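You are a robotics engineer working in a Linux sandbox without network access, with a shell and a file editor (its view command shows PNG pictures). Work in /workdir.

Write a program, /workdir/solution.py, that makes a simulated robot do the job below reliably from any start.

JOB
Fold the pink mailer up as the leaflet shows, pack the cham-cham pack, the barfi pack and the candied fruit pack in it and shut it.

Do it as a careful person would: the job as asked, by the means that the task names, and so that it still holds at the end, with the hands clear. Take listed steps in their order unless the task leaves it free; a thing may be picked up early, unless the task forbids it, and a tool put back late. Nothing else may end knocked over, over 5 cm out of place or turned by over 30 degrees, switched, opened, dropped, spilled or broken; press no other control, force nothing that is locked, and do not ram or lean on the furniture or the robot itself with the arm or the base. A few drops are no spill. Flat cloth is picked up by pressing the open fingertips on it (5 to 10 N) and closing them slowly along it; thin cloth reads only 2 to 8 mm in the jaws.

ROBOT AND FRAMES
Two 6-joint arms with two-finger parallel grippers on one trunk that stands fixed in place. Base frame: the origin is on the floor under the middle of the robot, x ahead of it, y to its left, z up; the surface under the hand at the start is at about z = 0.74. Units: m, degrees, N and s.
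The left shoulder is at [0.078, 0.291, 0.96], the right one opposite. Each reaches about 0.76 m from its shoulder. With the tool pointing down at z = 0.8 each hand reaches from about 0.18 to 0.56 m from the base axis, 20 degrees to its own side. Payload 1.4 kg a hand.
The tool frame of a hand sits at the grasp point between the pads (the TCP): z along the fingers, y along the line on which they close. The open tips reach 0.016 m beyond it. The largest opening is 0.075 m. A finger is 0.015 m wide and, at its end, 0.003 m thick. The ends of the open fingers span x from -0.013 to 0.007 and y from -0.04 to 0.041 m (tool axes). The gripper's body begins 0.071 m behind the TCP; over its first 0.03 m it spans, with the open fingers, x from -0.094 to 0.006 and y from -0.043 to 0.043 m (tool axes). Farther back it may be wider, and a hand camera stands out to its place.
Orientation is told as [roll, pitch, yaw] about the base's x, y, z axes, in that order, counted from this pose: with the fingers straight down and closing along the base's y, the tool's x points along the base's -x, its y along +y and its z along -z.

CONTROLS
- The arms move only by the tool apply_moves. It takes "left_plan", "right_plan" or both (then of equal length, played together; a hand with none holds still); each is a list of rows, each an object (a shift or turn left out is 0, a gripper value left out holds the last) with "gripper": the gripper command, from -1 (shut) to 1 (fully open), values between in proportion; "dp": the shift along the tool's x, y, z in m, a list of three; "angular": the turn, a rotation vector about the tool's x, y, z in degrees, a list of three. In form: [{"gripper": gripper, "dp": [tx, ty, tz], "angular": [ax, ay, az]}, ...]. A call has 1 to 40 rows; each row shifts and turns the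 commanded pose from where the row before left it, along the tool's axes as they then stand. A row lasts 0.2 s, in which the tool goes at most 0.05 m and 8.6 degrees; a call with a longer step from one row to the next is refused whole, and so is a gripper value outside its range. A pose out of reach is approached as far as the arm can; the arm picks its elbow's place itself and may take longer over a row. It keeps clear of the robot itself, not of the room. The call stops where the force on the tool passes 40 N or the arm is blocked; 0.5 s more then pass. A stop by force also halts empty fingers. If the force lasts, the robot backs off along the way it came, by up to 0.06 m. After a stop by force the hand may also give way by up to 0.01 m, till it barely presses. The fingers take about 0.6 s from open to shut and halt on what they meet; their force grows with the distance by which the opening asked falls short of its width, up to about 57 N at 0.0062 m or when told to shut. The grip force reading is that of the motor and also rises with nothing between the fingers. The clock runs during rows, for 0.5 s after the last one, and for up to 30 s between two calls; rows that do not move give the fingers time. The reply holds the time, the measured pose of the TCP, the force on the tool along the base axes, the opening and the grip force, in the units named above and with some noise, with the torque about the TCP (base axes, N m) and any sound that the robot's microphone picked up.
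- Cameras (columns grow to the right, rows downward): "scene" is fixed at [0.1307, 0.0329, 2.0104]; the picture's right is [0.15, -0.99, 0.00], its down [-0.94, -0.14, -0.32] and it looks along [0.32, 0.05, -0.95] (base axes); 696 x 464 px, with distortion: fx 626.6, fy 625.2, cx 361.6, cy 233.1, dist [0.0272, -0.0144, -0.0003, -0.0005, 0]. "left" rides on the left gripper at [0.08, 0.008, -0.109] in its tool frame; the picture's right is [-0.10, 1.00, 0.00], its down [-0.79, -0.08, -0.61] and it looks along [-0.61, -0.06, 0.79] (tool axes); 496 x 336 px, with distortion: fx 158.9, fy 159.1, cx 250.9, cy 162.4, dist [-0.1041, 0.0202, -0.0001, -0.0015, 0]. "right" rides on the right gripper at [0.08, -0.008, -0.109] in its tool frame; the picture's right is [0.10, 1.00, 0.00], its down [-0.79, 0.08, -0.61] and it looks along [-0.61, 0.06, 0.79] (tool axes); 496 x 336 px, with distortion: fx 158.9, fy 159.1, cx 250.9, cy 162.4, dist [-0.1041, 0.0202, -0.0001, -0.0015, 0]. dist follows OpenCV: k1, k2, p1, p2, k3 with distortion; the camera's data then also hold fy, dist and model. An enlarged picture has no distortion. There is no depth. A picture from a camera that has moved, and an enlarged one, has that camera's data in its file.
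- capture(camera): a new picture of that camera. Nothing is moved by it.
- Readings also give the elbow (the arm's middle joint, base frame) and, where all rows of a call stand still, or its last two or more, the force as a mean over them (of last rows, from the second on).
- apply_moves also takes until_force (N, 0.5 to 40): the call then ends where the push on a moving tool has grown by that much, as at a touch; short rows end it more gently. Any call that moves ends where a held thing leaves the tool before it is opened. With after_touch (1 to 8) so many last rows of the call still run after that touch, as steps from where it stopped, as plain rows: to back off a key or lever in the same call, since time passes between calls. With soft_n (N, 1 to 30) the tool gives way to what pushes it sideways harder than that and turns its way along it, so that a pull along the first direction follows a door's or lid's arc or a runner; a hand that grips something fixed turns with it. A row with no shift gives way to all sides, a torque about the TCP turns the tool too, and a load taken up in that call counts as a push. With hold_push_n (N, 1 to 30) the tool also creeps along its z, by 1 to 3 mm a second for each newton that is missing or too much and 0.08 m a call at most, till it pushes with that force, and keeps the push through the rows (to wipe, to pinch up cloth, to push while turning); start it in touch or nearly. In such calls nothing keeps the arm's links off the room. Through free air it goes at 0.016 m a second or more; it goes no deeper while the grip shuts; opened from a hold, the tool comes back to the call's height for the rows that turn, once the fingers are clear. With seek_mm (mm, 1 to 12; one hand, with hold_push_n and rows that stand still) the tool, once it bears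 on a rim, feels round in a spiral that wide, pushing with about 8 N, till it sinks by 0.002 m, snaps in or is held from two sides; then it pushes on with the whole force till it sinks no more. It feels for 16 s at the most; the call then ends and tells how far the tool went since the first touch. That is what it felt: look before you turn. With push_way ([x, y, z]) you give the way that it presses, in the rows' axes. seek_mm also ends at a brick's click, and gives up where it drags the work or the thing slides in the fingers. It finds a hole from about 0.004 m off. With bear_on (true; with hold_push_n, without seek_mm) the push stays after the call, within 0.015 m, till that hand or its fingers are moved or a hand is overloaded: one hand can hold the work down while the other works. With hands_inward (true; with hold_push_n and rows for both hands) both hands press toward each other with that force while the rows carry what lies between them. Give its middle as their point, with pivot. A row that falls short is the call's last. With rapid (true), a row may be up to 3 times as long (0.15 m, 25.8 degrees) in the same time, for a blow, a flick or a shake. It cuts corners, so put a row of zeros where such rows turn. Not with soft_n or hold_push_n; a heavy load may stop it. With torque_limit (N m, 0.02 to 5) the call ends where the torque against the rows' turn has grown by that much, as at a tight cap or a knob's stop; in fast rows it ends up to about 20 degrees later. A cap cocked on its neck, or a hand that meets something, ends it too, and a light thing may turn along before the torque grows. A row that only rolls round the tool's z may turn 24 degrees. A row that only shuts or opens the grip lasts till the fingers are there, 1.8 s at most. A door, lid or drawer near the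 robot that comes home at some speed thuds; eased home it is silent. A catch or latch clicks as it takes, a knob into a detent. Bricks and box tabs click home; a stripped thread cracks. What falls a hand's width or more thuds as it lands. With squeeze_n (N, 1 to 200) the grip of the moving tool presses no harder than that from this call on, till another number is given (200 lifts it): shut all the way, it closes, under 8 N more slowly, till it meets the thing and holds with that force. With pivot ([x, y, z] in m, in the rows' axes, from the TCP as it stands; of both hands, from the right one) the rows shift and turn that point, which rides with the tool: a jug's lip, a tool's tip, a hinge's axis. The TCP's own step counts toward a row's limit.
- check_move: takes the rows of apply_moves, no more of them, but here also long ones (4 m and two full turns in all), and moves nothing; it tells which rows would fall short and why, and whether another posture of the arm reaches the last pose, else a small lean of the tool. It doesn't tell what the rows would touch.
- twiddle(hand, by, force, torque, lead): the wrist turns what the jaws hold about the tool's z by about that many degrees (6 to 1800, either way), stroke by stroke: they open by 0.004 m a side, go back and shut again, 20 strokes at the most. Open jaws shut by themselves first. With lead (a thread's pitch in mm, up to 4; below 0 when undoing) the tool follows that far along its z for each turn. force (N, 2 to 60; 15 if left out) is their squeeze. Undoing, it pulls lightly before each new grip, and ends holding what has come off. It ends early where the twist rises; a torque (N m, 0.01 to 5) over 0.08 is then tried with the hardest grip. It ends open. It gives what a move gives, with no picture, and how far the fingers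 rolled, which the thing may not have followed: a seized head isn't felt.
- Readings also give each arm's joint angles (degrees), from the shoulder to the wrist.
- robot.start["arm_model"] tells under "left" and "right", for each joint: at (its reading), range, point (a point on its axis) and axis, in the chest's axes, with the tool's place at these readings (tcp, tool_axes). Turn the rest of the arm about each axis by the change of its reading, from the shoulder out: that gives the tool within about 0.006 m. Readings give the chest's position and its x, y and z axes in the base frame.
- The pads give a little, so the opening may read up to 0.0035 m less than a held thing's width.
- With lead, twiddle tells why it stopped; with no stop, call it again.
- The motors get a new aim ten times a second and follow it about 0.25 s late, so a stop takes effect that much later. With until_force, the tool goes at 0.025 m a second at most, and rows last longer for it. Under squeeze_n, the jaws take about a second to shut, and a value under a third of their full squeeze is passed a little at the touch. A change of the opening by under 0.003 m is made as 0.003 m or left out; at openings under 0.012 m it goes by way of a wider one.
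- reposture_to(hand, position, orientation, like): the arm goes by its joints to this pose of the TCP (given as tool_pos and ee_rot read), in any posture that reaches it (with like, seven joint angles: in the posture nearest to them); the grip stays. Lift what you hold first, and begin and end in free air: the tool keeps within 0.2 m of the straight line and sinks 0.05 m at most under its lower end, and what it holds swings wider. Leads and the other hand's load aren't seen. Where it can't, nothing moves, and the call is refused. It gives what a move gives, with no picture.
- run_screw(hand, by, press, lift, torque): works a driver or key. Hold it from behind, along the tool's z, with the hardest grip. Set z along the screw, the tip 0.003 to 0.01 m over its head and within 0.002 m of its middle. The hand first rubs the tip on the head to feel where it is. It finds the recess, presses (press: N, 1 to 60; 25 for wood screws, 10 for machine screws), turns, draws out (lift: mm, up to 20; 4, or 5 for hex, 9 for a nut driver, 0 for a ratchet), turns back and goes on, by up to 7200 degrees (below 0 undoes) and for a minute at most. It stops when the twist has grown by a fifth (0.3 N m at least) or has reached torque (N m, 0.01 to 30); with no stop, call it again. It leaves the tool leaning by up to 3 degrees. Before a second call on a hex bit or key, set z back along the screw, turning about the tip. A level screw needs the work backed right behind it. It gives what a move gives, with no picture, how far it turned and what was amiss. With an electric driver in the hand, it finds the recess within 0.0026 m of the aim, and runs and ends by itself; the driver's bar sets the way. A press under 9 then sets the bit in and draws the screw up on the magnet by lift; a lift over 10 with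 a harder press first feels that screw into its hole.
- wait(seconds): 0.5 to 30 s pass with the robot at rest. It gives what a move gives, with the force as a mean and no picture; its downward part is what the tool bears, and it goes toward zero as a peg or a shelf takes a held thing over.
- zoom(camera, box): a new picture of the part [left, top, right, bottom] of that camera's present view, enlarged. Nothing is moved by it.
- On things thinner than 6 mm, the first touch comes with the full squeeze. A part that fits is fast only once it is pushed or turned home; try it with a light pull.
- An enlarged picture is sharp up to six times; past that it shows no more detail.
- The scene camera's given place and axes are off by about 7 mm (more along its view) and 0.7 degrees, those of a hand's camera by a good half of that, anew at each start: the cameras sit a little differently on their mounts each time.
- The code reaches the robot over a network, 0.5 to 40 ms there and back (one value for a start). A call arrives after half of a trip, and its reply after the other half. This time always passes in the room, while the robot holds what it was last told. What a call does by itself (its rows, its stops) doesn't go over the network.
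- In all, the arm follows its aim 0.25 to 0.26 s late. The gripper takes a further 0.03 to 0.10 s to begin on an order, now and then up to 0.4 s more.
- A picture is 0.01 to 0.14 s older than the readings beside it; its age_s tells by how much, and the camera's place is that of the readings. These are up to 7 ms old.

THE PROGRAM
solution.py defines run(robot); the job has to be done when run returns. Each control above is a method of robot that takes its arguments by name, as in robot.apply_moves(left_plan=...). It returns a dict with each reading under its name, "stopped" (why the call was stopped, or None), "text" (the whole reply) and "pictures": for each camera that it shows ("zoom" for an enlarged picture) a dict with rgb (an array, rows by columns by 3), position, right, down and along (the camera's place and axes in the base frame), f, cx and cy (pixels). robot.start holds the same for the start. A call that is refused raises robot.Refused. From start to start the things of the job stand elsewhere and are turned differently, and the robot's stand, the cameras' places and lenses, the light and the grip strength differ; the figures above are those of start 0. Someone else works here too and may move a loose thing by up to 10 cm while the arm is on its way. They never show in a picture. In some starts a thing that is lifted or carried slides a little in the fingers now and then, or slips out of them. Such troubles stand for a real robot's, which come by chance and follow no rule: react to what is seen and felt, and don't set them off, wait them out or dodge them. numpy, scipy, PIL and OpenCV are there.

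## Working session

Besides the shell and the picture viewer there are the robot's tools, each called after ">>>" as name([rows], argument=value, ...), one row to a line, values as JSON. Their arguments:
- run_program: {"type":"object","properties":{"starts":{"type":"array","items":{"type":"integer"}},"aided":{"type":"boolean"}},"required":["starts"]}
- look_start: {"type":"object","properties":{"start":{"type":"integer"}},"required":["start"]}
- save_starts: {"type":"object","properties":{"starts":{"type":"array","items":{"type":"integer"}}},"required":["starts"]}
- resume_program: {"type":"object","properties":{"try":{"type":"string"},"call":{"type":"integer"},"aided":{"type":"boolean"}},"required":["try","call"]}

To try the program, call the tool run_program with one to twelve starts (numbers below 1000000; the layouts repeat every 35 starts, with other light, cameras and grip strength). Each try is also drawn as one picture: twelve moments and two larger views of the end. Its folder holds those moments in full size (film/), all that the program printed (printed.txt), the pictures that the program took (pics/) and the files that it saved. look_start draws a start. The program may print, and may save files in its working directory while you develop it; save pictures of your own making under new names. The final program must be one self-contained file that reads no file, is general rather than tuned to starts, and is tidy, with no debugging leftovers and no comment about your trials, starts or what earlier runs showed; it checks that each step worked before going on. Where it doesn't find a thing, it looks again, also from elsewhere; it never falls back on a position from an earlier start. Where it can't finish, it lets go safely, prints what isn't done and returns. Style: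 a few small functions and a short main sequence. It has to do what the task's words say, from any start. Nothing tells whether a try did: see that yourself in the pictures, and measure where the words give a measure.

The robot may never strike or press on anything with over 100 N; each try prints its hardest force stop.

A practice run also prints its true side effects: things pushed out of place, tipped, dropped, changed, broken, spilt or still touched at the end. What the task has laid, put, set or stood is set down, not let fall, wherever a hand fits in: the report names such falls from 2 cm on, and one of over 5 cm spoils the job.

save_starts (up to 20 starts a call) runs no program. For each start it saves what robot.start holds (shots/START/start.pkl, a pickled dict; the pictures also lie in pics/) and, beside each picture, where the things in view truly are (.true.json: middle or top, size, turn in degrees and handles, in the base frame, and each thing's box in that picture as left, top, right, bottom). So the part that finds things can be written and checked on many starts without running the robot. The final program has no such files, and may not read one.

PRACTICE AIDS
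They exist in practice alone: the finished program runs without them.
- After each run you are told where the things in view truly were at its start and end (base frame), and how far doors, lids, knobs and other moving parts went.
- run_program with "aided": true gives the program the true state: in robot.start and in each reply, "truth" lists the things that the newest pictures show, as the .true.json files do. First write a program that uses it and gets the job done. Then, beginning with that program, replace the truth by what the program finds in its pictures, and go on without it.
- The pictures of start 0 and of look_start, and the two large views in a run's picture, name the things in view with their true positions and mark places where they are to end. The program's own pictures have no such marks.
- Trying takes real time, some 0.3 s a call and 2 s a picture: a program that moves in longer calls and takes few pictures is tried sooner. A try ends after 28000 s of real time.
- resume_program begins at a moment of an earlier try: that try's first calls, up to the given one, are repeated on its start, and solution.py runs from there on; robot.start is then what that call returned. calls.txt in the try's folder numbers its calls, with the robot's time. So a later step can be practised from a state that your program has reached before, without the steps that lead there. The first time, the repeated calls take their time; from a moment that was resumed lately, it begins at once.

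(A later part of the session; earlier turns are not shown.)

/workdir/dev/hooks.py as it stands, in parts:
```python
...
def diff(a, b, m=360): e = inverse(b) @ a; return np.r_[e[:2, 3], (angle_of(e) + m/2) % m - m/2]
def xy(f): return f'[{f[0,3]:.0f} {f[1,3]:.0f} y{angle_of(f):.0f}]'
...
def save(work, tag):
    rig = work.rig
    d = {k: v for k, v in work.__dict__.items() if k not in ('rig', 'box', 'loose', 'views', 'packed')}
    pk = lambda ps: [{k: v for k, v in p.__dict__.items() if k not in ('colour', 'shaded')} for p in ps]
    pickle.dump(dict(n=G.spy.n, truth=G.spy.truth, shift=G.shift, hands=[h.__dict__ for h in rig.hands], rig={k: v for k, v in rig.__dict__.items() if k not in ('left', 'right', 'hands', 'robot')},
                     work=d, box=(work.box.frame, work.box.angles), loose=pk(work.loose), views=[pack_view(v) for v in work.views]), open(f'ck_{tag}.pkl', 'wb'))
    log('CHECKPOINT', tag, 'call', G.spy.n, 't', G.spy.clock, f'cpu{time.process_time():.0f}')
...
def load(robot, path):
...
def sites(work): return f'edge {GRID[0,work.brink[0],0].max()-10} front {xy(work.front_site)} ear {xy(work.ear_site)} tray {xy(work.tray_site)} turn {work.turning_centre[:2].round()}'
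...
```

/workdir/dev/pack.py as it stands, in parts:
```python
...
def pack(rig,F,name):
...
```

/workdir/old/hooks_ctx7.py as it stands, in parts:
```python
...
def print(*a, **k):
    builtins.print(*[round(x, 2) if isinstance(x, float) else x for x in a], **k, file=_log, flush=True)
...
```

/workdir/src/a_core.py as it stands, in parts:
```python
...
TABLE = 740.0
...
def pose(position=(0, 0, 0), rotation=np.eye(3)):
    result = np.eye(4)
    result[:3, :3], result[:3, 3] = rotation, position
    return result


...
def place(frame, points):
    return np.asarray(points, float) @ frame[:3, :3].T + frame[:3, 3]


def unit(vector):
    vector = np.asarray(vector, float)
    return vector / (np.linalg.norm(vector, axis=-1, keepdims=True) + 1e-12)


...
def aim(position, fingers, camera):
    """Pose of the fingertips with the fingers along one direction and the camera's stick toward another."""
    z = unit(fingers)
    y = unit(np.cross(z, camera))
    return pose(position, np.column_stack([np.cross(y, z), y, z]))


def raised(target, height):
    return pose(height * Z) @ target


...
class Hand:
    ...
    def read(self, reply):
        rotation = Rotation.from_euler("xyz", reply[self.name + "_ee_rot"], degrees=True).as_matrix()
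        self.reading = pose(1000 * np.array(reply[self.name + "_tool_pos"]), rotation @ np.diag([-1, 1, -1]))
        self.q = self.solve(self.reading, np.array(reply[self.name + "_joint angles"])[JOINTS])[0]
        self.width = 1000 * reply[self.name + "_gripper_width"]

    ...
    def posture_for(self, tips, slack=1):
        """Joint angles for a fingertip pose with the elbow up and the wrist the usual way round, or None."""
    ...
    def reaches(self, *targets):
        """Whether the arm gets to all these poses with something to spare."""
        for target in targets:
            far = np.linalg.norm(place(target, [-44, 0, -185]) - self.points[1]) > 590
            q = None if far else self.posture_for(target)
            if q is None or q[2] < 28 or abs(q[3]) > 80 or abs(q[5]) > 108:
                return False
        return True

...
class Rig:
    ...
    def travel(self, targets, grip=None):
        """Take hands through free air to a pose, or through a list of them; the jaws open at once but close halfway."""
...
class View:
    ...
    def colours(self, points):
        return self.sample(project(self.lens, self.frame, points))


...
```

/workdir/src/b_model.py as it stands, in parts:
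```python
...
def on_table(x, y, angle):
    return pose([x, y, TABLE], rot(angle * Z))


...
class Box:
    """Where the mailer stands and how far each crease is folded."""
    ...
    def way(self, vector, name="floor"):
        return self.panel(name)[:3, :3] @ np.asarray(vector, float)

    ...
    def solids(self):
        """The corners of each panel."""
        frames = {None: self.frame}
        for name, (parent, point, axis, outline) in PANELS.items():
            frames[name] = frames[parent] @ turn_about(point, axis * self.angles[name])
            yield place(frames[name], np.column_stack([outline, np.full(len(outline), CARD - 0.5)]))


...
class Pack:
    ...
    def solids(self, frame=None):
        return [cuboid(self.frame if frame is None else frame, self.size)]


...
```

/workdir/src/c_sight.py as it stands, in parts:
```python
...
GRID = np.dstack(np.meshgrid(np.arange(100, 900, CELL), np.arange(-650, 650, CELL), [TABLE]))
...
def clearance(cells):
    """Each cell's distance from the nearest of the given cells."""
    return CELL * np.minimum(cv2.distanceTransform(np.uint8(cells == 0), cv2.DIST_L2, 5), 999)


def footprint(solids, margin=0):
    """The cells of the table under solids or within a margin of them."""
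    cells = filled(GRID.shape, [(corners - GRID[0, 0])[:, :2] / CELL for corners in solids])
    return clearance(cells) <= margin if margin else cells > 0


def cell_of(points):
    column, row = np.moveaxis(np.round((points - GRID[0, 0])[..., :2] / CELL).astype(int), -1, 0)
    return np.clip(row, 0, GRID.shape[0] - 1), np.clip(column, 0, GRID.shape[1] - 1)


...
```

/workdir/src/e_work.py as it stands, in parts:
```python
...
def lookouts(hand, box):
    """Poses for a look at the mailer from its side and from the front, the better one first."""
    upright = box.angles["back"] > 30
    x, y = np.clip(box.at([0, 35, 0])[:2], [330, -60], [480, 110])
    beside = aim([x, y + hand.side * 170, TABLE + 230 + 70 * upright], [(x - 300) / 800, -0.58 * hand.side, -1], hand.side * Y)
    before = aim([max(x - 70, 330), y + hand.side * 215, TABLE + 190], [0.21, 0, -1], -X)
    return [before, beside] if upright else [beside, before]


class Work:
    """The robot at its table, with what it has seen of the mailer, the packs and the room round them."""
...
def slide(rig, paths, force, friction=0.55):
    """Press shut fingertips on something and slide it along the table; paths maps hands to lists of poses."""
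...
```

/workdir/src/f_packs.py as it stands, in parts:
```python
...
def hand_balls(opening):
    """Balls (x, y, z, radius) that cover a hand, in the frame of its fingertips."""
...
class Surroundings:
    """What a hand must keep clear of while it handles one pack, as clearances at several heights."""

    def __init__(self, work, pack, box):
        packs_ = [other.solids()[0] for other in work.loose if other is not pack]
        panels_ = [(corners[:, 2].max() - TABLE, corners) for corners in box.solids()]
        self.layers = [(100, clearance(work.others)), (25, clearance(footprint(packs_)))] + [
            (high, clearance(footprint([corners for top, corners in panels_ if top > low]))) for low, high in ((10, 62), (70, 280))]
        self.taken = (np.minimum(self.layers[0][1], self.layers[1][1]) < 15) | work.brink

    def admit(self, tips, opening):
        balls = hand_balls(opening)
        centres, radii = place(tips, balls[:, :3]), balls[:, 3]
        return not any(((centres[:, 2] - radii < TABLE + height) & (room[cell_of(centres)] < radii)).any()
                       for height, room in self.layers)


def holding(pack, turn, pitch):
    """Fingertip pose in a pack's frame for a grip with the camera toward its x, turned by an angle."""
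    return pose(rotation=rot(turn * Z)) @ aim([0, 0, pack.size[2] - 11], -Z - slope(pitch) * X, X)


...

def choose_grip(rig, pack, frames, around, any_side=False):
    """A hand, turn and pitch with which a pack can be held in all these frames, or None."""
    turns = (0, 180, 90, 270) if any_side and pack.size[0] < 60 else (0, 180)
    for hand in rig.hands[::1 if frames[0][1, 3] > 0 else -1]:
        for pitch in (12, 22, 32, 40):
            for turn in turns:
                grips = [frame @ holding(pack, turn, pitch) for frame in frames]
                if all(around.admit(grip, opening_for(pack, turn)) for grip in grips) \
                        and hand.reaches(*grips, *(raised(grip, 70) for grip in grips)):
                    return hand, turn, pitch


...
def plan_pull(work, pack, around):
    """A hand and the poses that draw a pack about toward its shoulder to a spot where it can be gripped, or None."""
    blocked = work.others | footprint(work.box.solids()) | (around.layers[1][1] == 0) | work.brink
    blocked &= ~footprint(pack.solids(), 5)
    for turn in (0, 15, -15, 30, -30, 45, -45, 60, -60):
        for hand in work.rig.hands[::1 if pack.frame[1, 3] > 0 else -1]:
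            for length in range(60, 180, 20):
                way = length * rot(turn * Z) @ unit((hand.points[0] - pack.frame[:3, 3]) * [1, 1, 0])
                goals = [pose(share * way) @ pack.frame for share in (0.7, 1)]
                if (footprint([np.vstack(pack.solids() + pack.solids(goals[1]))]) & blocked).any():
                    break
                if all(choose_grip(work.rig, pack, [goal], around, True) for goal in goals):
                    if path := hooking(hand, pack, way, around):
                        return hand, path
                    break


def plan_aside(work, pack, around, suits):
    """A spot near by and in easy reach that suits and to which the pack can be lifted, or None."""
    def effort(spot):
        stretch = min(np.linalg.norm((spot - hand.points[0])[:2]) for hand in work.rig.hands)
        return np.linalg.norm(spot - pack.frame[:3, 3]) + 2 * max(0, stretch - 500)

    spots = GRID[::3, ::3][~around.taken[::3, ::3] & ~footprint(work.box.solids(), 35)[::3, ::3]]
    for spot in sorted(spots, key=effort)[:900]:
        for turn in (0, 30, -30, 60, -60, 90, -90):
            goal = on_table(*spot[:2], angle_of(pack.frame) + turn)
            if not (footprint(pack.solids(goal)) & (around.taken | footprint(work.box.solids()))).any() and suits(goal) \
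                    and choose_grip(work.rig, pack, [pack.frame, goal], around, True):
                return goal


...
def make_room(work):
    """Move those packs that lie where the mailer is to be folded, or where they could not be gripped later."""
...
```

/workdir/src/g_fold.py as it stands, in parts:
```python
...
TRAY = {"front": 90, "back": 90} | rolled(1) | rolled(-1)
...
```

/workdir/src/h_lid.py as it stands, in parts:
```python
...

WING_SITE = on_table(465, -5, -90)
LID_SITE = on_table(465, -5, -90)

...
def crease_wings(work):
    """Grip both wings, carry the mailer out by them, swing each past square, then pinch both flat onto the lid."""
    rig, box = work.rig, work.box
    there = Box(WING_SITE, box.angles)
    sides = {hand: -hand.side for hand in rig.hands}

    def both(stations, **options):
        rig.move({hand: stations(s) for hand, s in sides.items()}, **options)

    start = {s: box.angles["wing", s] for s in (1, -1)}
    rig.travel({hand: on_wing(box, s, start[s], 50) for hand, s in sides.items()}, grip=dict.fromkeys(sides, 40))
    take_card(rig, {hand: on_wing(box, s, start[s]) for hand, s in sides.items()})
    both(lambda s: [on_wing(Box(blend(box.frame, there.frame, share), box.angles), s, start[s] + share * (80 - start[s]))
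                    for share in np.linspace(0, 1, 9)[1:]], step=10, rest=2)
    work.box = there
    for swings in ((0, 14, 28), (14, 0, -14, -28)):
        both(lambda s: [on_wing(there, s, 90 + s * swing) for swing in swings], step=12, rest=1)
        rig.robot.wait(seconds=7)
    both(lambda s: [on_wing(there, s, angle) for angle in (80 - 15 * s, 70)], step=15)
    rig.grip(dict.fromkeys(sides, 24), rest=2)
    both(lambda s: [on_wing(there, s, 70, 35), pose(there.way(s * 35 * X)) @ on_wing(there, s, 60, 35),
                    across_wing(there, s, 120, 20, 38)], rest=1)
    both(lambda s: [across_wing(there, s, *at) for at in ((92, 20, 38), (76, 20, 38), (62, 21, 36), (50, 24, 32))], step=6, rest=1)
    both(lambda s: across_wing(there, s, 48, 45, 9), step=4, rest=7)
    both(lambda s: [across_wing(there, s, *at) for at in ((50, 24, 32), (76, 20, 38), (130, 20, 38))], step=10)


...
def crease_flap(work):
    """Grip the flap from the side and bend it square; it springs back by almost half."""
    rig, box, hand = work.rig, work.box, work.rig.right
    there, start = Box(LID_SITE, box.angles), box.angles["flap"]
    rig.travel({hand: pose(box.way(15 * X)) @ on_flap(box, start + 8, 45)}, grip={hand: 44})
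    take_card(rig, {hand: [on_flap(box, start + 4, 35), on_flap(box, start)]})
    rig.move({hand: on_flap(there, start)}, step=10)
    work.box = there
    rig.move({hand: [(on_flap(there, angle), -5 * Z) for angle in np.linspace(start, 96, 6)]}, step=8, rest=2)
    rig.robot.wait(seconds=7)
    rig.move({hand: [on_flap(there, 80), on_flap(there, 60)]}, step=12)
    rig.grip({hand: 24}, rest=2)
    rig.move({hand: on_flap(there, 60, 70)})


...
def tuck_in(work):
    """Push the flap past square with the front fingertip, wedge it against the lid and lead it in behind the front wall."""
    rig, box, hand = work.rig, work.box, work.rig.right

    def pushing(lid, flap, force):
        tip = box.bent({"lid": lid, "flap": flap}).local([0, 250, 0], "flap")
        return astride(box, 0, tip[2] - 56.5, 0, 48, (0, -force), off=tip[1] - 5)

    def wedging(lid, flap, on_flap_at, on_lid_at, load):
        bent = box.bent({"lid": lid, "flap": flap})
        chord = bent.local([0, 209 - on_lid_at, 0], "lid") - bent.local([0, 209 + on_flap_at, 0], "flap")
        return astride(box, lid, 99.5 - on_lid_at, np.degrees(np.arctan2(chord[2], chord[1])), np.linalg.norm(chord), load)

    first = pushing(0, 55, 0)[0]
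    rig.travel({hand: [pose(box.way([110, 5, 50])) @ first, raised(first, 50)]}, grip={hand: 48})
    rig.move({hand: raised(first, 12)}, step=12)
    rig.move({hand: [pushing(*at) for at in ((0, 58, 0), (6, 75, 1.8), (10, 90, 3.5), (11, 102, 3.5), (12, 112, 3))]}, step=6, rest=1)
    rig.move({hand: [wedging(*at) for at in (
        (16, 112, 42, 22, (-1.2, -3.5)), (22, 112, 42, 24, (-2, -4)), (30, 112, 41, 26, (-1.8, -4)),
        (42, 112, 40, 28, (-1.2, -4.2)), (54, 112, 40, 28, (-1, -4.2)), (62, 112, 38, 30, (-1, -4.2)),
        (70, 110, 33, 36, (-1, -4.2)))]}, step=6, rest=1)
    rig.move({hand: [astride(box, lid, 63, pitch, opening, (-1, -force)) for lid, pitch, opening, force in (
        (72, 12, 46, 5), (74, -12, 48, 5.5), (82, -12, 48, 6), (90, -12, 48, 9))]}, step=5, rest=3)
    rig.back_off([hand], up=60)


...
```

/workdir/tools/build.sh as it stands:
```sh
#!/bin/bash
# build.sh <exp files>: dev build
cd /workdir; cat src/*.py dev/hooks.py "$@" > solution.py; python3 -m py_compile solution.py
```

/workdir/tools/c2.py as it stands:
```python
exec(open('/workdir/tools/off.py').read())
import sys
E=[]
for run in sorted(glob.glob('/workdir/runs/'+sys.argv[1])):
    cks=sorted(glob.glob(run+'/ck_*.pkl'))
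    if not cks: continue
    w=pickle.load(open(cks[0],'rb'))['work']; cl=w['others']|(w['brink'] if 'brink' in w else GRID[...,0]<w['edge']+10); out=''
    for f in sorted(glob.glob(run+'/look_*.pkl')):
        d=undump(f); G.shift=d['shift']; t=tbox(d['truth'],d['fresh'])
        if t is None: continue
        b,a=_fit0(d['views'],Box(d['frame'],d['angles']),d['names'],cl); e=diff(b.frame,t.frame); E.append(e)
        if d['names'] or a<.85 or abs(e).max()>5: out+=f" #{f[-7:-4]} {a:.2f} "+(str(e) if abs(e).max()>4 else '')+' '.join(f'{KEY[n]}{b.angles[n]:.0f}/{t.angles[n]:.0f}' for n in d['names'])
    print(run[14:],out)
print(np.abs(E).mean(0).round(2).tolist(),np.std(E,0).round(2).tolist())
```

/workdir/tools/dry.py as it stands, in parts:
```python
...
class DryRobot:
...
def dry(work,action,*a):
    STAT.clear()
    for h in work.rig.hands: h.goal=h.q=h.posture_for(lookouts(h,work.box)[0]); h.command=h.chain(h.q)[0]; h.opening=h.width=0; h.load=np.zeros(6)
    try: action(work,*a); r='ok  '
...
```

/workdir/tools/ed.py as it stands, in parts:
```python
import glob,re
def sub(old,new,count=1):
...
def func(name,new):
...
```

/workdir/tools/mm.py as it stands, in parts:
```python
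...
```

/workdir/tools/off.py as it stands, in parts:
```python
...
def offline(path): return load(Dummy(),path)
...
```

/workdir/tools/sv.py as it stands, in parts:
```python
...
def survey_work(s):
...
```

```bash
cd /workdir; cat > /tmp/e.py <<'EOF'
exec(open('/workdir/tools/ed.py').read())
sub('WING_SITE = on_table(465, -5, -90)\n','')
sub('Box(WING_SITE,','Box(LID_SITE,')
sub('q[2] < 28 or','q[2] < 25 or')
sub('self.points[1]) > 590','self.points[1]) > 600')
EOF
python3 /tmp/e.py; cat > tools/t8.py <<'EOF'
exec(open('/workdir/tools/dry.py').read())
for s in S:
    w,d=survey_work(s); w.rig.robot=DryRobot(); w.rig.clicks=0; out=''
    def set_aside_(work,pack,goal):
        global out
        c=choose_grip(work.rig,pack,[pack.frame,goal],Surroundings(work,pack,work.box),True)
        out+=f' aside {pack.name[:4]} {xy(pack.frame)}>{xy(goal)} {c[0].name[0]}{c[1:]}'; pack.frame=goal
    def pull_(work,pack,hand,path):
        global out
        out+=f' pull {pack.name[:4]} {xy(pack.frame)} {hand.name[0]} from {path[0][:3,3].round()} to {path[-1][:2,3].round()} tilt {np.degrees(np.arccos(-path[0][2,2])):.0f} cam {path[0][:3,0].round(1)} '+dry(work,lambda w:slide(w.rig,{hand:path},2))
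        pack.frame=pose(path[-1][:3,3]-path[0][:3,3]-10*unit(path[-1][:3,3]-path[0][:3,3]))@pack.frame
    set_aside,pull=set_aside_,pull_; Work.attempt=lambda w,a,*r:(a(w,*r),True)[1]
    t=time.process_time(); make_room(w)
    print(s,[np.abs(diff(p.frame,d['packs'][p.name],90)).max().round() for p in w.loose],f'cpu{time.process_time()-t:.0f}',out)
EOF
python3 tools/t8.py; cat > tools/t9.py <<'EOF'
exec(open('/workdir/tools/dry.py').read())
for run in ('068_start19','068_start28','068_start9'):
  w=offline(run+'/ck_fold_flap.pkl'); w.rig.robot=DryRobot(); w.rig.clicks=0
  for x,y,yaw in ((465,-5,-90),(472,-12,-86),(458,5,-94),(450,-25,-86),(475,15,-94)):
    f=on_table(x,y,yaw); r=[]; A=TRAY|{('wing',1):92,('wing',-1):92}
    w.box=Box(f,A); r.append(dry(w,crease_flap))
    w.box=Box(f,A|{'flap':55}); r.append(dry(w,tuck_in))
    w.box=Box(f,A|{'flap':90,'lid':80}); r.append(dry(w,press_lid))
    w.box=Box(on_table(x-65,y+40,yaw),TRAY); r.append(dry(w,crease_wings))
    print(x,y,yaw,' | '.join(r))
EOF
python3 tools/t9.py
```

```text
0 [np.float64(153.0), np.float64(3.0), np.float64(258.0)] cpu3  pull cand [713 18 y4] r from [723.  29. 752.] to [624. -20.] tilt 59 cam [ 0.3 -0.9 -0.2] ok  rj39 rz15 aside cand [623 -26 y4]>[535 -260 y-86] r(180, 40) aside cham [558 -168 y94]>[580 -320 y4] r(180, 12)
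1 [np.float64(30.0), np.float64(4.0), np.float64(57.0)] cpu0  aside cham [427 -273 y155]>[430 -290 y-175] r(0, 12) aside cand [475 -185 y73]>[520 -230 y103] r(180, 12)
7 [np.float64(1.0), np.float64(68.0), np.float64(1.0)] cpu0  aside barf [353 216 y76]>[355 280 y16] l(180, 12)
9 [np.float64(17.0), np.float64(4.0), np.float64(2.0)] cpu0  aside cham [335 -262 y74]>[325 -275 y-16] r(180, 12)
10 [np.float64(138.0), np.float64(4.0), np.float64(75.0)] cpu1  aside cham [635 -104 y4]>[565 -245 y34] r(180, 32) aside cand [410 -182 y4]>[370 -260 y-86] r(180, 32)
14 [np.float64(4.0), np.float64(130.0), np.float64(2.0)] cpu0  aside barf [520 125 y80]>[535 250 y140] l(0, 12)
15 [np.float64(55.0), np.float64(109.0), np.float64(1.0)] cpu1  pull cham [279 -363 y0] l from [ 297. -399.  756.] to [ 273. -329.] tilt 59 cam [-1.  -0.2 -0.1] ok  hh0 lT-30 lz19 aside barf [475 186 y170]>[475 295 y170] l(0, 12)
19 [np.float64(3.0), np.float64(2.0), np.float64(78.0)] cpu1  aside cand [655 -146 y108]>[580 -170 y78] r(90, 32)
27 [np.float64(1.0), np.float64(34.0), np.float64(158.0)] cpu2  pull cand [725 -213 y112] r from [ 768. -202.  751.] to [ 695. -211.] tilt 49 cam [ 0.1 -1.  -0.1] ok  rz28 aside cand [662 -221 y112]>[565 -245 y112] r(90, 32) aside barf [429 267 y34]>[415 295 y-26] l(180, 40)
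28 [np.float64(177.0), np.float64(4.0), np.float64(36.0)] cpu2  aside cham [288 -136 y108]>[475 -260 y18] r(180, 12) aside cand [478 -171 y57]>[520 -170 y57] r(90, 12)
29 [np.float64(127.0), np.float64(7.0), np.float64(118.0)] cpu3  pull cham [667 -224 y120] r from [ 710. -217.  757.] to [ 616. -228.] tilt 44 cam [-0.7  0.1 -0.7] ok  rz33 aside cham [584 -234 y120]>[550 -275 y180] r(0, 22) aside cand [496 -206 y127]>[400 -275 y97] r(0, 32)
31 [np.float64(88.0), np.float64(5.0), np.float64(195.0)] cpu3  pull cham [403 -168 y147] l from [ 448. -223.  756.] to [ 404. -164.] tilt 39 cam [-0.9 -0.2 -0.3] ok  hh2 aside cham [365 -117 y147]>[505 -170 y-123] r(0, 12) aside cand [615 -21 y154]>[565 -215 y154] r(90, 40)
465 -5 -90 ok  rj45 rj68 | ok  rj45 | ok   | ok  hh21
472 -12 -86 ok  rj45 rj68 | FAIL right hand cannot reach [ 528. -130.  977.]  | ok   | ok  hh21
458 5 -94 ok  rj45 rj62 | ok   | ok   | ok  hh21
450 -25 -86 ok  rj45 rj68 | ok  rj4-1 | ok   | ok  hh21
475 15 -94 FAIL right hand cannot reach [523. -39. 930.]  | ok  rj39 | ok   | ok  hh21
465 -5 -90 ok  rj47 rj64 | ok  rj43 | ok   | ok  hh22
472 -12 -86 ok  rj47 rj64 | FAIL right hand cannot reach [ 528. -130.  977.]  | ok   | ok  hh22
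458 5 -94 ok  rj47 rj6-4 | ok   | ok   | ok  hh22
450 -25 -86 ok  rj47 rj64 | ok  rj4-2 | ok   | ok  hh22
475 15 -94 FAIL right hand cannot reach [523. -39. 930.] rj67 | ok   | ok   | ok  hh22
465 -5 -90 ok  rj42 rj64 | ok  rj47 | ok   | ok  hh22
472 -12 -86 ok  rj42 rj64 | FAIL right hand cannot reach [ 528. -130.  977.]  | ok   | ok  hh22
458 5 -94 ok  rj42 rj6-4 | ok   | ok   | ok  hh22
450 -25 -86 ok  rj42 rj64 | ok  rj43 | ok   | ok  hh22
475 15 -94 FAIL right hand cannot reach [523. -39. 930.] rj67 | ok  rj39 | ok   | ok  hh22
```

```bash
cd /workdir; python3 tools/c2.py '068_start[179]' | sed -E 's/#[0-2][0-5][0-9] [^#]*//g; s/#[01][0-9][0-9] [^#]*//g' | cut -c1-900
```

```text
068_start1  #260 0.98 ro90/90 lo90/90 #278 0.77  #281 0.72  #293 0.72  #296 0.65  #308 0.80  #311 0.75  #328 0.80 rw96/92 lw94/90 L0/-1 #331 0.79 rw93/92 lw90/90 L0/-1 #338 0.79 T0/0 L0/-1 #341 0.79 [-0.7  4.2 -0.4]T0/0 L0/-1 #350 0.74 [-10.1  25.6  78.2]L72/33 #353 0.52 [ 66.7 -21.9   5.2]L0/18 #360 0.72 L8/34 #363 0.73 L20/34 #370 0.72 L8/34 #373 0.72 L20/34 #380 0.72 L8/34 #383 0.73 L20/34
068_start7  #267 0.72  #270 0.68  #282 0.69  #285 0.63  #297 0.77  #300 0.73  #317 0.77 rw96/92 lw95/91 L0/-1 #320 0.77 [-0.   4.2 -0.2]rw93/92 lw93/91 L0/-1 #327 0.77 T4/0 L0/-1 #330 0.78 [-0.   5.2 -0.3]T3/0 L0/-1 #339 0.74 [ 8.6 24.1 75.9]L71/33 #342 0.50 [ 68.3 -22.4   3.2]L2/17 #349 0.68 L16/34 #352 0.72 [1.7 4.6 0.5]L24/34 #359 0.69 L16/34 #362 0.71 L22/34 #369 0.68 L16/34 #372 0.70 L21/34
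068_start9  #264 0.76  #267 0.71  #279 0.72  #282 0.65  #294 0.80  #297 0.75  #314 0.80 rw95/92 lw94/92 L0/-1 #317 0.81 [ 1.6  4.6 -0.7]rw94/92 lw90/92 L0/-1 #324 0.80 T0/0 L0/-1 #327 0.81 [ 2.1  4.6 -0.7]T0/0 L0/-1 #336 0.79 [-23.   29.9  77.5]L71/31 #339 0.51 [ 54.2 -16.4  19.5]L4/18
[2.97, 3.43, 2.61] [10.61, 5.57, 12.54]
```

```bash
cd /workdir; cat > /tmp/p3.py <<'EOF'
exec(open('/workdir/tools/dry.py').read())
from PIL import Image
ims=[]
for s in (15,31):
    w,d=survey_work(s); p=w.loose[0]; around=Surroundings(w,p,w.box); h=w.rig.right
    print(s,sites(w),xy(p.frame),xy(w.box.frame))
    for pitch in (0,12,22,32):
        for turn in (0,180):
            g=p.frame@holding(p,turn,pitch); q=h.posture_for(g,100)
            balls=hand_balls(67); c=place(g,balls[:,:3]); r=balls[:,3]
            bad=[(i,k) for k,(hh,room) in enumerate(around.layers) for i in np.where((c[:,2]-r<TABLE+hh)&(room[cell_of(c)]<r))[0]]
            print(pitch,turn,h.reaches(g),h.reaches(raised(g,70)),q.round(),[(int(a),b) for a,b in bad])
    m=np.uint8(np.clip(d['views'][16].colours(GRID),0,255)); m[w.others]=m[w.others]//2+np.uint8([120,0,0]); 
    ims.append(cv2.resize(m[::-1,::-1].transpose(1,0,2),None,fx=2.3,fy=2.3))
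Image.fromarray(np.hstack(ims)).save('/tmp/a.png')
EOF
python3 /tmp/p3.py; python3 tools/mm.py /tmp/b.png 2 600 shots/15/pics/000_scene.png shots/31/pics/000_scene.png
```

```text
15 edge 185.0 front [360 20 y-46] ear [350 0 y-90] tray [405 0 y-90] turn [382.  51.] [279 -363 y0] [329 32 y-91]
0 0 False False [-33.   8. 155.  17.  81. 119.] [(1, 0), (2, 0), (3, 0)]
0 180 True True [-16.  22. 134.  26.  87. -13.] [(6, 0), (7, 0), (8, 0), (9, 0)]
12 0 False False [-29.  14. 144.  32.  86. 119.] [(1, 0), (2, 0), (3, 0), (4, 0)]
12 180 True True [-18.  12. 146.  11.  84. -15.] [(6, 0), (7, 0), (8, 0), (9, 0)]
22 0 False False [-26.  21. 135.  43.  89. 119.] [(1, 0), (2, 0), (3, 0), (4, 0)]
22 180 True True [-20.   6. 156.  -2.  80. -16.] [(6, 0), (7, 0), (8, 0), (9, 0)]
32 0 False False [-23.  29. 125.  54.  92. 119.] [(1, 0), (2, 0), (3, 0), (4, 0)]
32 180 True True [-24.   3. 166. -18.  75. -18.] [(6, 0), (7, 0), (8, 0), (9, 0)]
31 edge 285.0 front [400 50 y-86] ear [385 50 y-90] tray [405 95 y-90] turn [445.  53.] [403 -168 y147] [442 145 y-82]
0 0 True True [15. 42. 99. 43. 90. 46.] [(8, 0), (9, 0)]
0 180 False False [  26.   33.  114.   36.   90. -121.] [(3, 0)]
12 0 True True [ 19.  35. 109.  32. 100.  50.] [(8, 0), (9, 0)]
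12 180 False False [  21.   37.  105.   47.   81. -121.] [(3, 0)]
22 0 True True [ 24.  32. 116.  23. 109.  53.] [(8, 0), (9, 0)]
22 180 False False [  17.   42.   97.   57.   74. -121.] [(3, 0)]
32 0 True True [ 28.  30. 122.  15. 118.  56.] [(9, 0)]
32 180 False False [  14.   49.   87.   68.   68. -121.] [(3, 0), (4, 0)]
```

View /tmp/a.png

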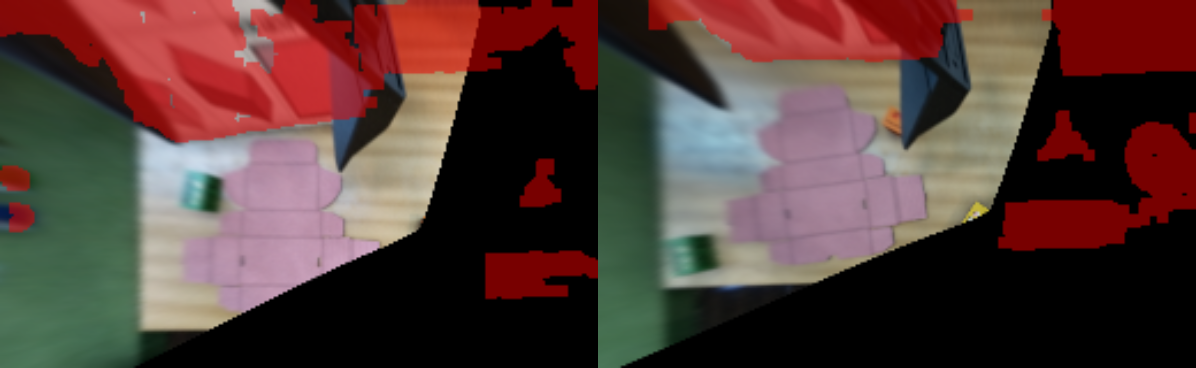

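```bash
cd /workdir; python3 - <<'EOF'
from PIL import Image
import json,glob,numpy as np
ims=[]
for s in (15,31,28):
    a=Image.open(f'shots/{s}/pics/000_scene.png').crop((380,150,640,380)).resize((390,345),Image.LANCZOS)
    b=Image.open(f'shots/{s}/pics/000_right.png').crop((150,0,496,306)).resize((390,345),Image.LANCZOS)
    ims.append(np.vstack([np.array(a)[...,:3],np.array(b)[...,:3]]))
    d=json.load(open(f'shots/{s}/pics/000_scene.true.json')); d=d if isinstance(d,list) else d.get('things',d)
    print(s,[(t['name'],t.get('centre'),t.get('size')) for t in d if 'mailer' not in t['name']])
Image.fromarray(np.hstack(ims)).save('/tmp/a.png')
EOF
```

```text
15 [('cham-cham pack', [0.276, -0.361, 0.752], [0.1, 0.045, 0.024]), ('barfi pack', [0.478, 0.18, 0.75], [0.075, 0.04, 0.02]), ('candied fruit pack', [0.392, -0.288, 0.75], [0.055, 0.04, 0.02])]
31 [('cham-cham pack', [0.395, -0.177, 0.752], [0.1, 0.045, 0.024]), ('barfi pack', [0.357, 0.395, 0.75], [0.075, 0.04, 0.02]), ('candied fruit pack', [0.612, -0.038, 0.75], [0.055, 0.04, 0.02])]
28 [('cham-cham pack', [0.278, -0.136, 0.752], [0.1, 0.045, 0.024]), ('barfi pack', [0.305, 0.382, 0.75], [0.075, 0.04, 0.02]), ('candied fruit pack', [0.468, -0.174, 0.75], [0.055, 0.04, 0.02]), ('press spindle', [0.348, -0.442, 0.786], [0.026, 0.026, 0.072]), ('brass pillar sleeve', [0.374, -0.387, 0.789], [0.018, 0.017, 0.078]), ('steel leg sleeve', [0.322, -0.387, 0.773], [0.018, 0.017, 0.046]), ('brass pillar sleeve', [0.374, -0.332, 0.789], [0.018, 0.017, 0.078]), ('steel leg sleeve', [0.322, -0.332, 0.773], [0.018, 0.017, 0.046]), ('peg board', [0.348, -0.357, 0.754], [0.21, 0.1, 0.028]), ('brass pillar sleeve', [0.374, -0.277, 0.789], [0.018, 0.017, 0.078]), ('steel leg sleeve', [0.322, -0.277, 0.773], [0.018, 0.017, 0.046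])]
```

View /tmp/a.png

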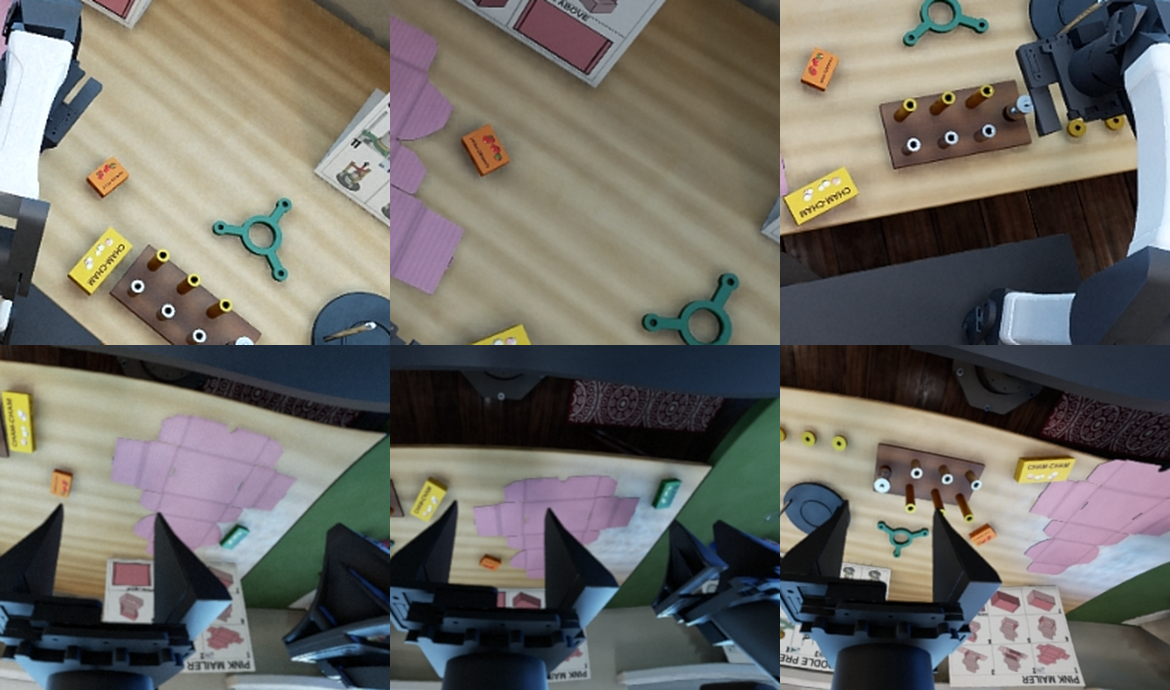

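```bash
cd /workdir; cat > /tmp/e.py <<'EOF'
exec(open('/workdir/tools/ed.py').read())
sub('on_table(465, -5, -90)','on_table(465, -5, -89)')
sub('''    first = pushing(0, 55, 0)[0]
    rig.travel({hand: [pose(box.way([110, 5, 50])) @ first, raised(first, 50)]}, grip={hand: 48})
''','''    first = pushing(0, 55, 0)[0]
    rig.travel({hand: raised(first, 55)}, grip={hand: 48})
''')
sub('''    """What a hand must keep clear of while it handles one pack, as clearances at several heights."""
''','''    """What a hand must keep clear of while it handles one pack, as clearances at several heights.

    Other things look larger than they are, so their rims right beside the pack are discounted.
    """
''')
sub('''        self.layers = [(100, clearance(work.others)), (25, clearance(footprint(packs_)))] + [
            (high, clearance(footprint([corners for top, corners in panels_ if top > low]))) for low, high in ((10, 62), (70, 280))]
        self.taken = (np.minimum(self.layers[0][1], self.layers[1][1]) < 15) | work.brink
''','''        self.taken = work.others | footprint(packs_) | work.brink
        self.layers = [(height, clearance(cells)) for height, cells in (
            (25, footprint(packs_)), (30, work.others & ~footprint(pack.solids(), 25)),
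            (95, work.others & ~footprint(pack.solids(), 55)),
            (62, footprint([corners for top, corners in panels_ if top > 10])),
            (280, footprint([corners for top, corners in panels_ if top > 70])))]
''')
sub('''    blocked = work.others | footprint(work.box.solids()) | (around.layers[1][1] == 0) | work.brink
    blocked &= ~footprint(pack.solids(), 5)
''','''    blocked = (around.taken | footprint(work.box.solids())) & ~footprint(pack.solids(), 5)
''')
sub('''        for hand in work.rig.hands[::1 if pack.frame[1, 3] > 0 else -1]:
            for length''','''        for hand in hands_for(work.rig, pack.frame):
            for length''')
sub('''    for hand in rig.hands[::1 if frames[0][1, 3] > 0 else -1]:
''','''    for hand in hands_for(rig, frames[0]):
''')
sub('''def choose_grip(''','''def hands_for(rig, frame):
    """The hand on the side of a place and, near the middle, the other one too."""
    return [hand for hand in rig.hands[::1 if frame[1, 3] > 0 else -1] if hand.side * frame[1, 3] > -90]


def choose_grip(''')
sub('''    spots = GRID[::3, ::3][~around.taken[::3, ::3] & ~footprint(work.box.solids(), 35)[::3, ::3]]
''','''    taken = (clearance(around.taken) < 15) | footprint(work.box.solids())
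    spots = GRID[::3, ::3][clearance(taken)[::3, ::3] > 20]
''')
sub('(footprint(pack.solids(goal)) & (around.taken | footprint(work.box.solids()))).any()','(footprint(pack.solids(goal)) & taken).any()')
EOF
python3 /tmp/e.py; sed -i 's/\[np.abs(diff(p.frame,d\[.packs.\]\[p.name\],90)).max().round() for p in w.loose\],//' tools/t8.py
cat >> tools/t8.py <<'EOF'
    w.box=Box(w.tray_site,TRAY); print('   ',[(lambda c:c and (c[0].name[0],)+c[1:])(choose_grip(w.rig,p,[p.frame],Surroundings(w,p,w.box))) for p in w.loose])
EOF
python3 tools/t8.py;  python3 tools/t9.py | head -5
cat > /tmp/l.py <<'EOF'
exec(open('/workdir/tools/off.py').read())
w=offline('068_start19/ck_fold_flap.pkl')
for x,y in((330,-60),(330,110),(400,0),(400,95),(470,-10),(480,110),(480,-60)):
    print(x,y,[(lambda q:q if q is None else q.round().astype(int).tolist())(h.posture_for(lookouts(h,Box(on_table(x-35,y,-90),TRAY))[1])) for h in w.rig.hands])
EOF
python3 /tmp/l.py
```

```text
0 cpu3  pull cand [713 18 y4] r from [723.  29. 752.] to [624. -20.] tilt 59 cam [ 0.3 -0.9 -0.2] ok  rj39 rz15 aside cand [623 -26 y4]>[535 -260 y-86] r(180, 40) aside cham [558 -168 y94]>[580 -320 y4] r(180, 12)
    [('r', 180, 12), ('l', 0, 12), ('r', 0, 12)]
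1 cpu0  aside cham [427 -273 y155]>[430 -290 y-175] r(0, 12) aside cand [475 -185 y73]>[520 -230 y103] r(180, 12)
    [('r', 0, 12), ('l', 180, 12), ('r', 0, 12)]
7 cpu0  aside barf [353 216 y76]>[355 280 y16] l(180, 12)
    [('r', 180, 12), ('l', 180, 12), ('r', 0, 12)]
9 cpu0  aside cham [335 -262 y74]>[325 -275 y-16] r(180, 12)
    [('r', 180, 12), ('l', 0, 12), ('r', 180, 12)]
10 cpu1  aside cham [635 -104 y4]>[565 -245 y34] r(180, 32) aside cand [410 -182 y4]>[370 -260 y94] r(180, 12)
    [('r', 180, 12), ('l', 180, 12), ('r', 180, 12)]
14 cpu0  aside barf [520 125 y80]>[535 250 y140] l(0, 12)
    [('r', 180, 12), ('l', 0, 12), ('r', 0, 12)]
15 cpu0  aside barf [475 186 y170]>[475 295 y170] l(0, 12)
    [('r', 180, 12), ('l', 0, 12), ('r', 0, 12)]
19 cpu1  aside cand [655 -146 y108]>[580 -170 y78] r(90, 32)
    [('r', 180, 12), ('l', 180, 22), ('r', 180, 22)]
27 cpu2  pull cand [725 -213 y112] r from [ 768. -202.  751.] to [ 695. -211.] tilt 49 cam [ 0.1 -1.  -0.1] ok  rz28 aside cand [662 -221 y112]>[565 -245 y112] r(90, 32) aside barf [429 267 y34]>[430 295 y-26] l(180, 22)
    [('r', 180, 12), ('l', 180, 12), ('r', 0, 12)]
28 cpu0  aside cham [288 -136 y108]>[475 -260 y18] r(180, 12) aside cand [478 -171 y57]>[505 -170 y-3] r(180, 12)
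    [('r', 180, 12), ('l', 180, 12), ('r', 180, 12)]
29 cpu3  pull cham [667 -224 y120] r from [ 710. -217.  757.] to [ 616. -228.] tilt 44 cam [-0.7  0.1 -0.7] ok  rz33 aside cham [584 -234 y120]>[550 -275 y180] r(0, 22) aside cand [496 -206 y127]>[400 -275 y97] r(0, 32)
    [('r', 0, 12), ('l', 180, 12), ('r', 180, 12)]
31 cpu2  aside cham [403 -168 y147]>[505 -170 y-123] r(0, 12) aside cand [615 -21 y154]>[565 -215 y154] r(90, 40)
    [('r', 0, 12), ('l', 180, 12), ('r', 0, 12)]
465 -5 -90 ok  rj46 rj68 | ok  rj48 | ok   | ok  hh24
472 -12 -86 ok  rj46 | ok  rj3-1 rj41 | ok   | ok  hh24
458 5 -94 ok  rj46 rj62 | ok   | ok   | ok  hh24
450 -25 -86 ok  rj46 | ok  rj48 | ok   | ok  hh24
475 15 -94 FAIL right hand cannot reach [523. -39. 930.]  | ok  rj33 rj49 | ok   | ok  hh24
330 -60 [[27, 4, 84, 76, 63, -62], [4, -1, 88, 89, 61, -87]]
330 110 [None, [36, 8, 80, 73, 68, -52]]
400 0 [[14, 11, 76, 79, 62, -77], [14, 10, 77, 79, 63, -76]]
400 95 [[-3, 12, 75, 89, 59, -96], [29, 17, 70, 73, 68, -60]]
470 -10 [[13, 23, 61, 78, 63, -78], [11, 22, 63, 79, 64, -80]]
480 110 [[-5, 26, 56, 89, 59, -97], [27, 33, 47, 76, 70, -64]]
480 -60 [[20, 28, 54, 76, 65, -71], [3, 24, 60, 83, 62, -88]]
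```

```bash
cd /workdir; cat > /tmp/e.py <<'EOF'
exec(open('/workdir/tools/ed.py').read())
sub('on_table(465, -5, -89)','on_table(462, -10, -89)')
sub('''    beside = aim([x, y + hand.side * 170, TABLE + 230 + 70 * upright], [(x - 300) / 800, -0.58 * hand.side, -1], hand.side * Y)
''','''    beside = aim([x, y + hand.side * 170, TABLE + 230 + 60 * upright],
                 [(x - 300) / 800 + 0.22 * upright, -0.58 * hand.side, -1], hand.side * Y)
''')
EOF
python3 /tmp/e.py; python3 /tmp/l.py; python3 tools/t9.py | head -5; tools/build.sh
```

```text
330 -60 [[32, -7, 99, 61, 71, -60], [6, -13, 103, 74, 63, -86]]
330 110 [[-7, -10, 100, 81, 58, -101], [41, -2, 95, 58, 77, -51]]
400 0 [[16, -1, 94, 62, 66, -76], [17, -2, 95, 61, 68, -75]]
400 95 [[-3, -1, 94, 71, 59, -95], [33, 6, 88, 56, 76, -60]]
470 -10 [[16, 11, 83, 57, 68, -77], [13, 9, 85, 58, 68, -79]]
480 110 [[-4, 12, 81, 66, 59, -97], [30, 20, 73, 55, 77, -64]]
480 -60 [[23, 16, 78, 55, 72, -71], [4, 10, 84, 61, 65, -87]]
465 -5 -90 ok  rj45 rj68 | ok  rj48 | ok   | ok  hh24
472 -12 -86 ok  rj45 | ok  rj3-1 rj41 | ok   | ok  hh24
458 5 -94 ok  rj45 rj62 | ok   | ok   | ok  hh24
450 -25 -86 ok  rj45 | ok  rj48 | ok   | ok  hh24
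475 15 -94 FAIL right hand cannot reach [523. -39. 930.]  | ok  rj33 rj49 | ok   | ok  hh24
```

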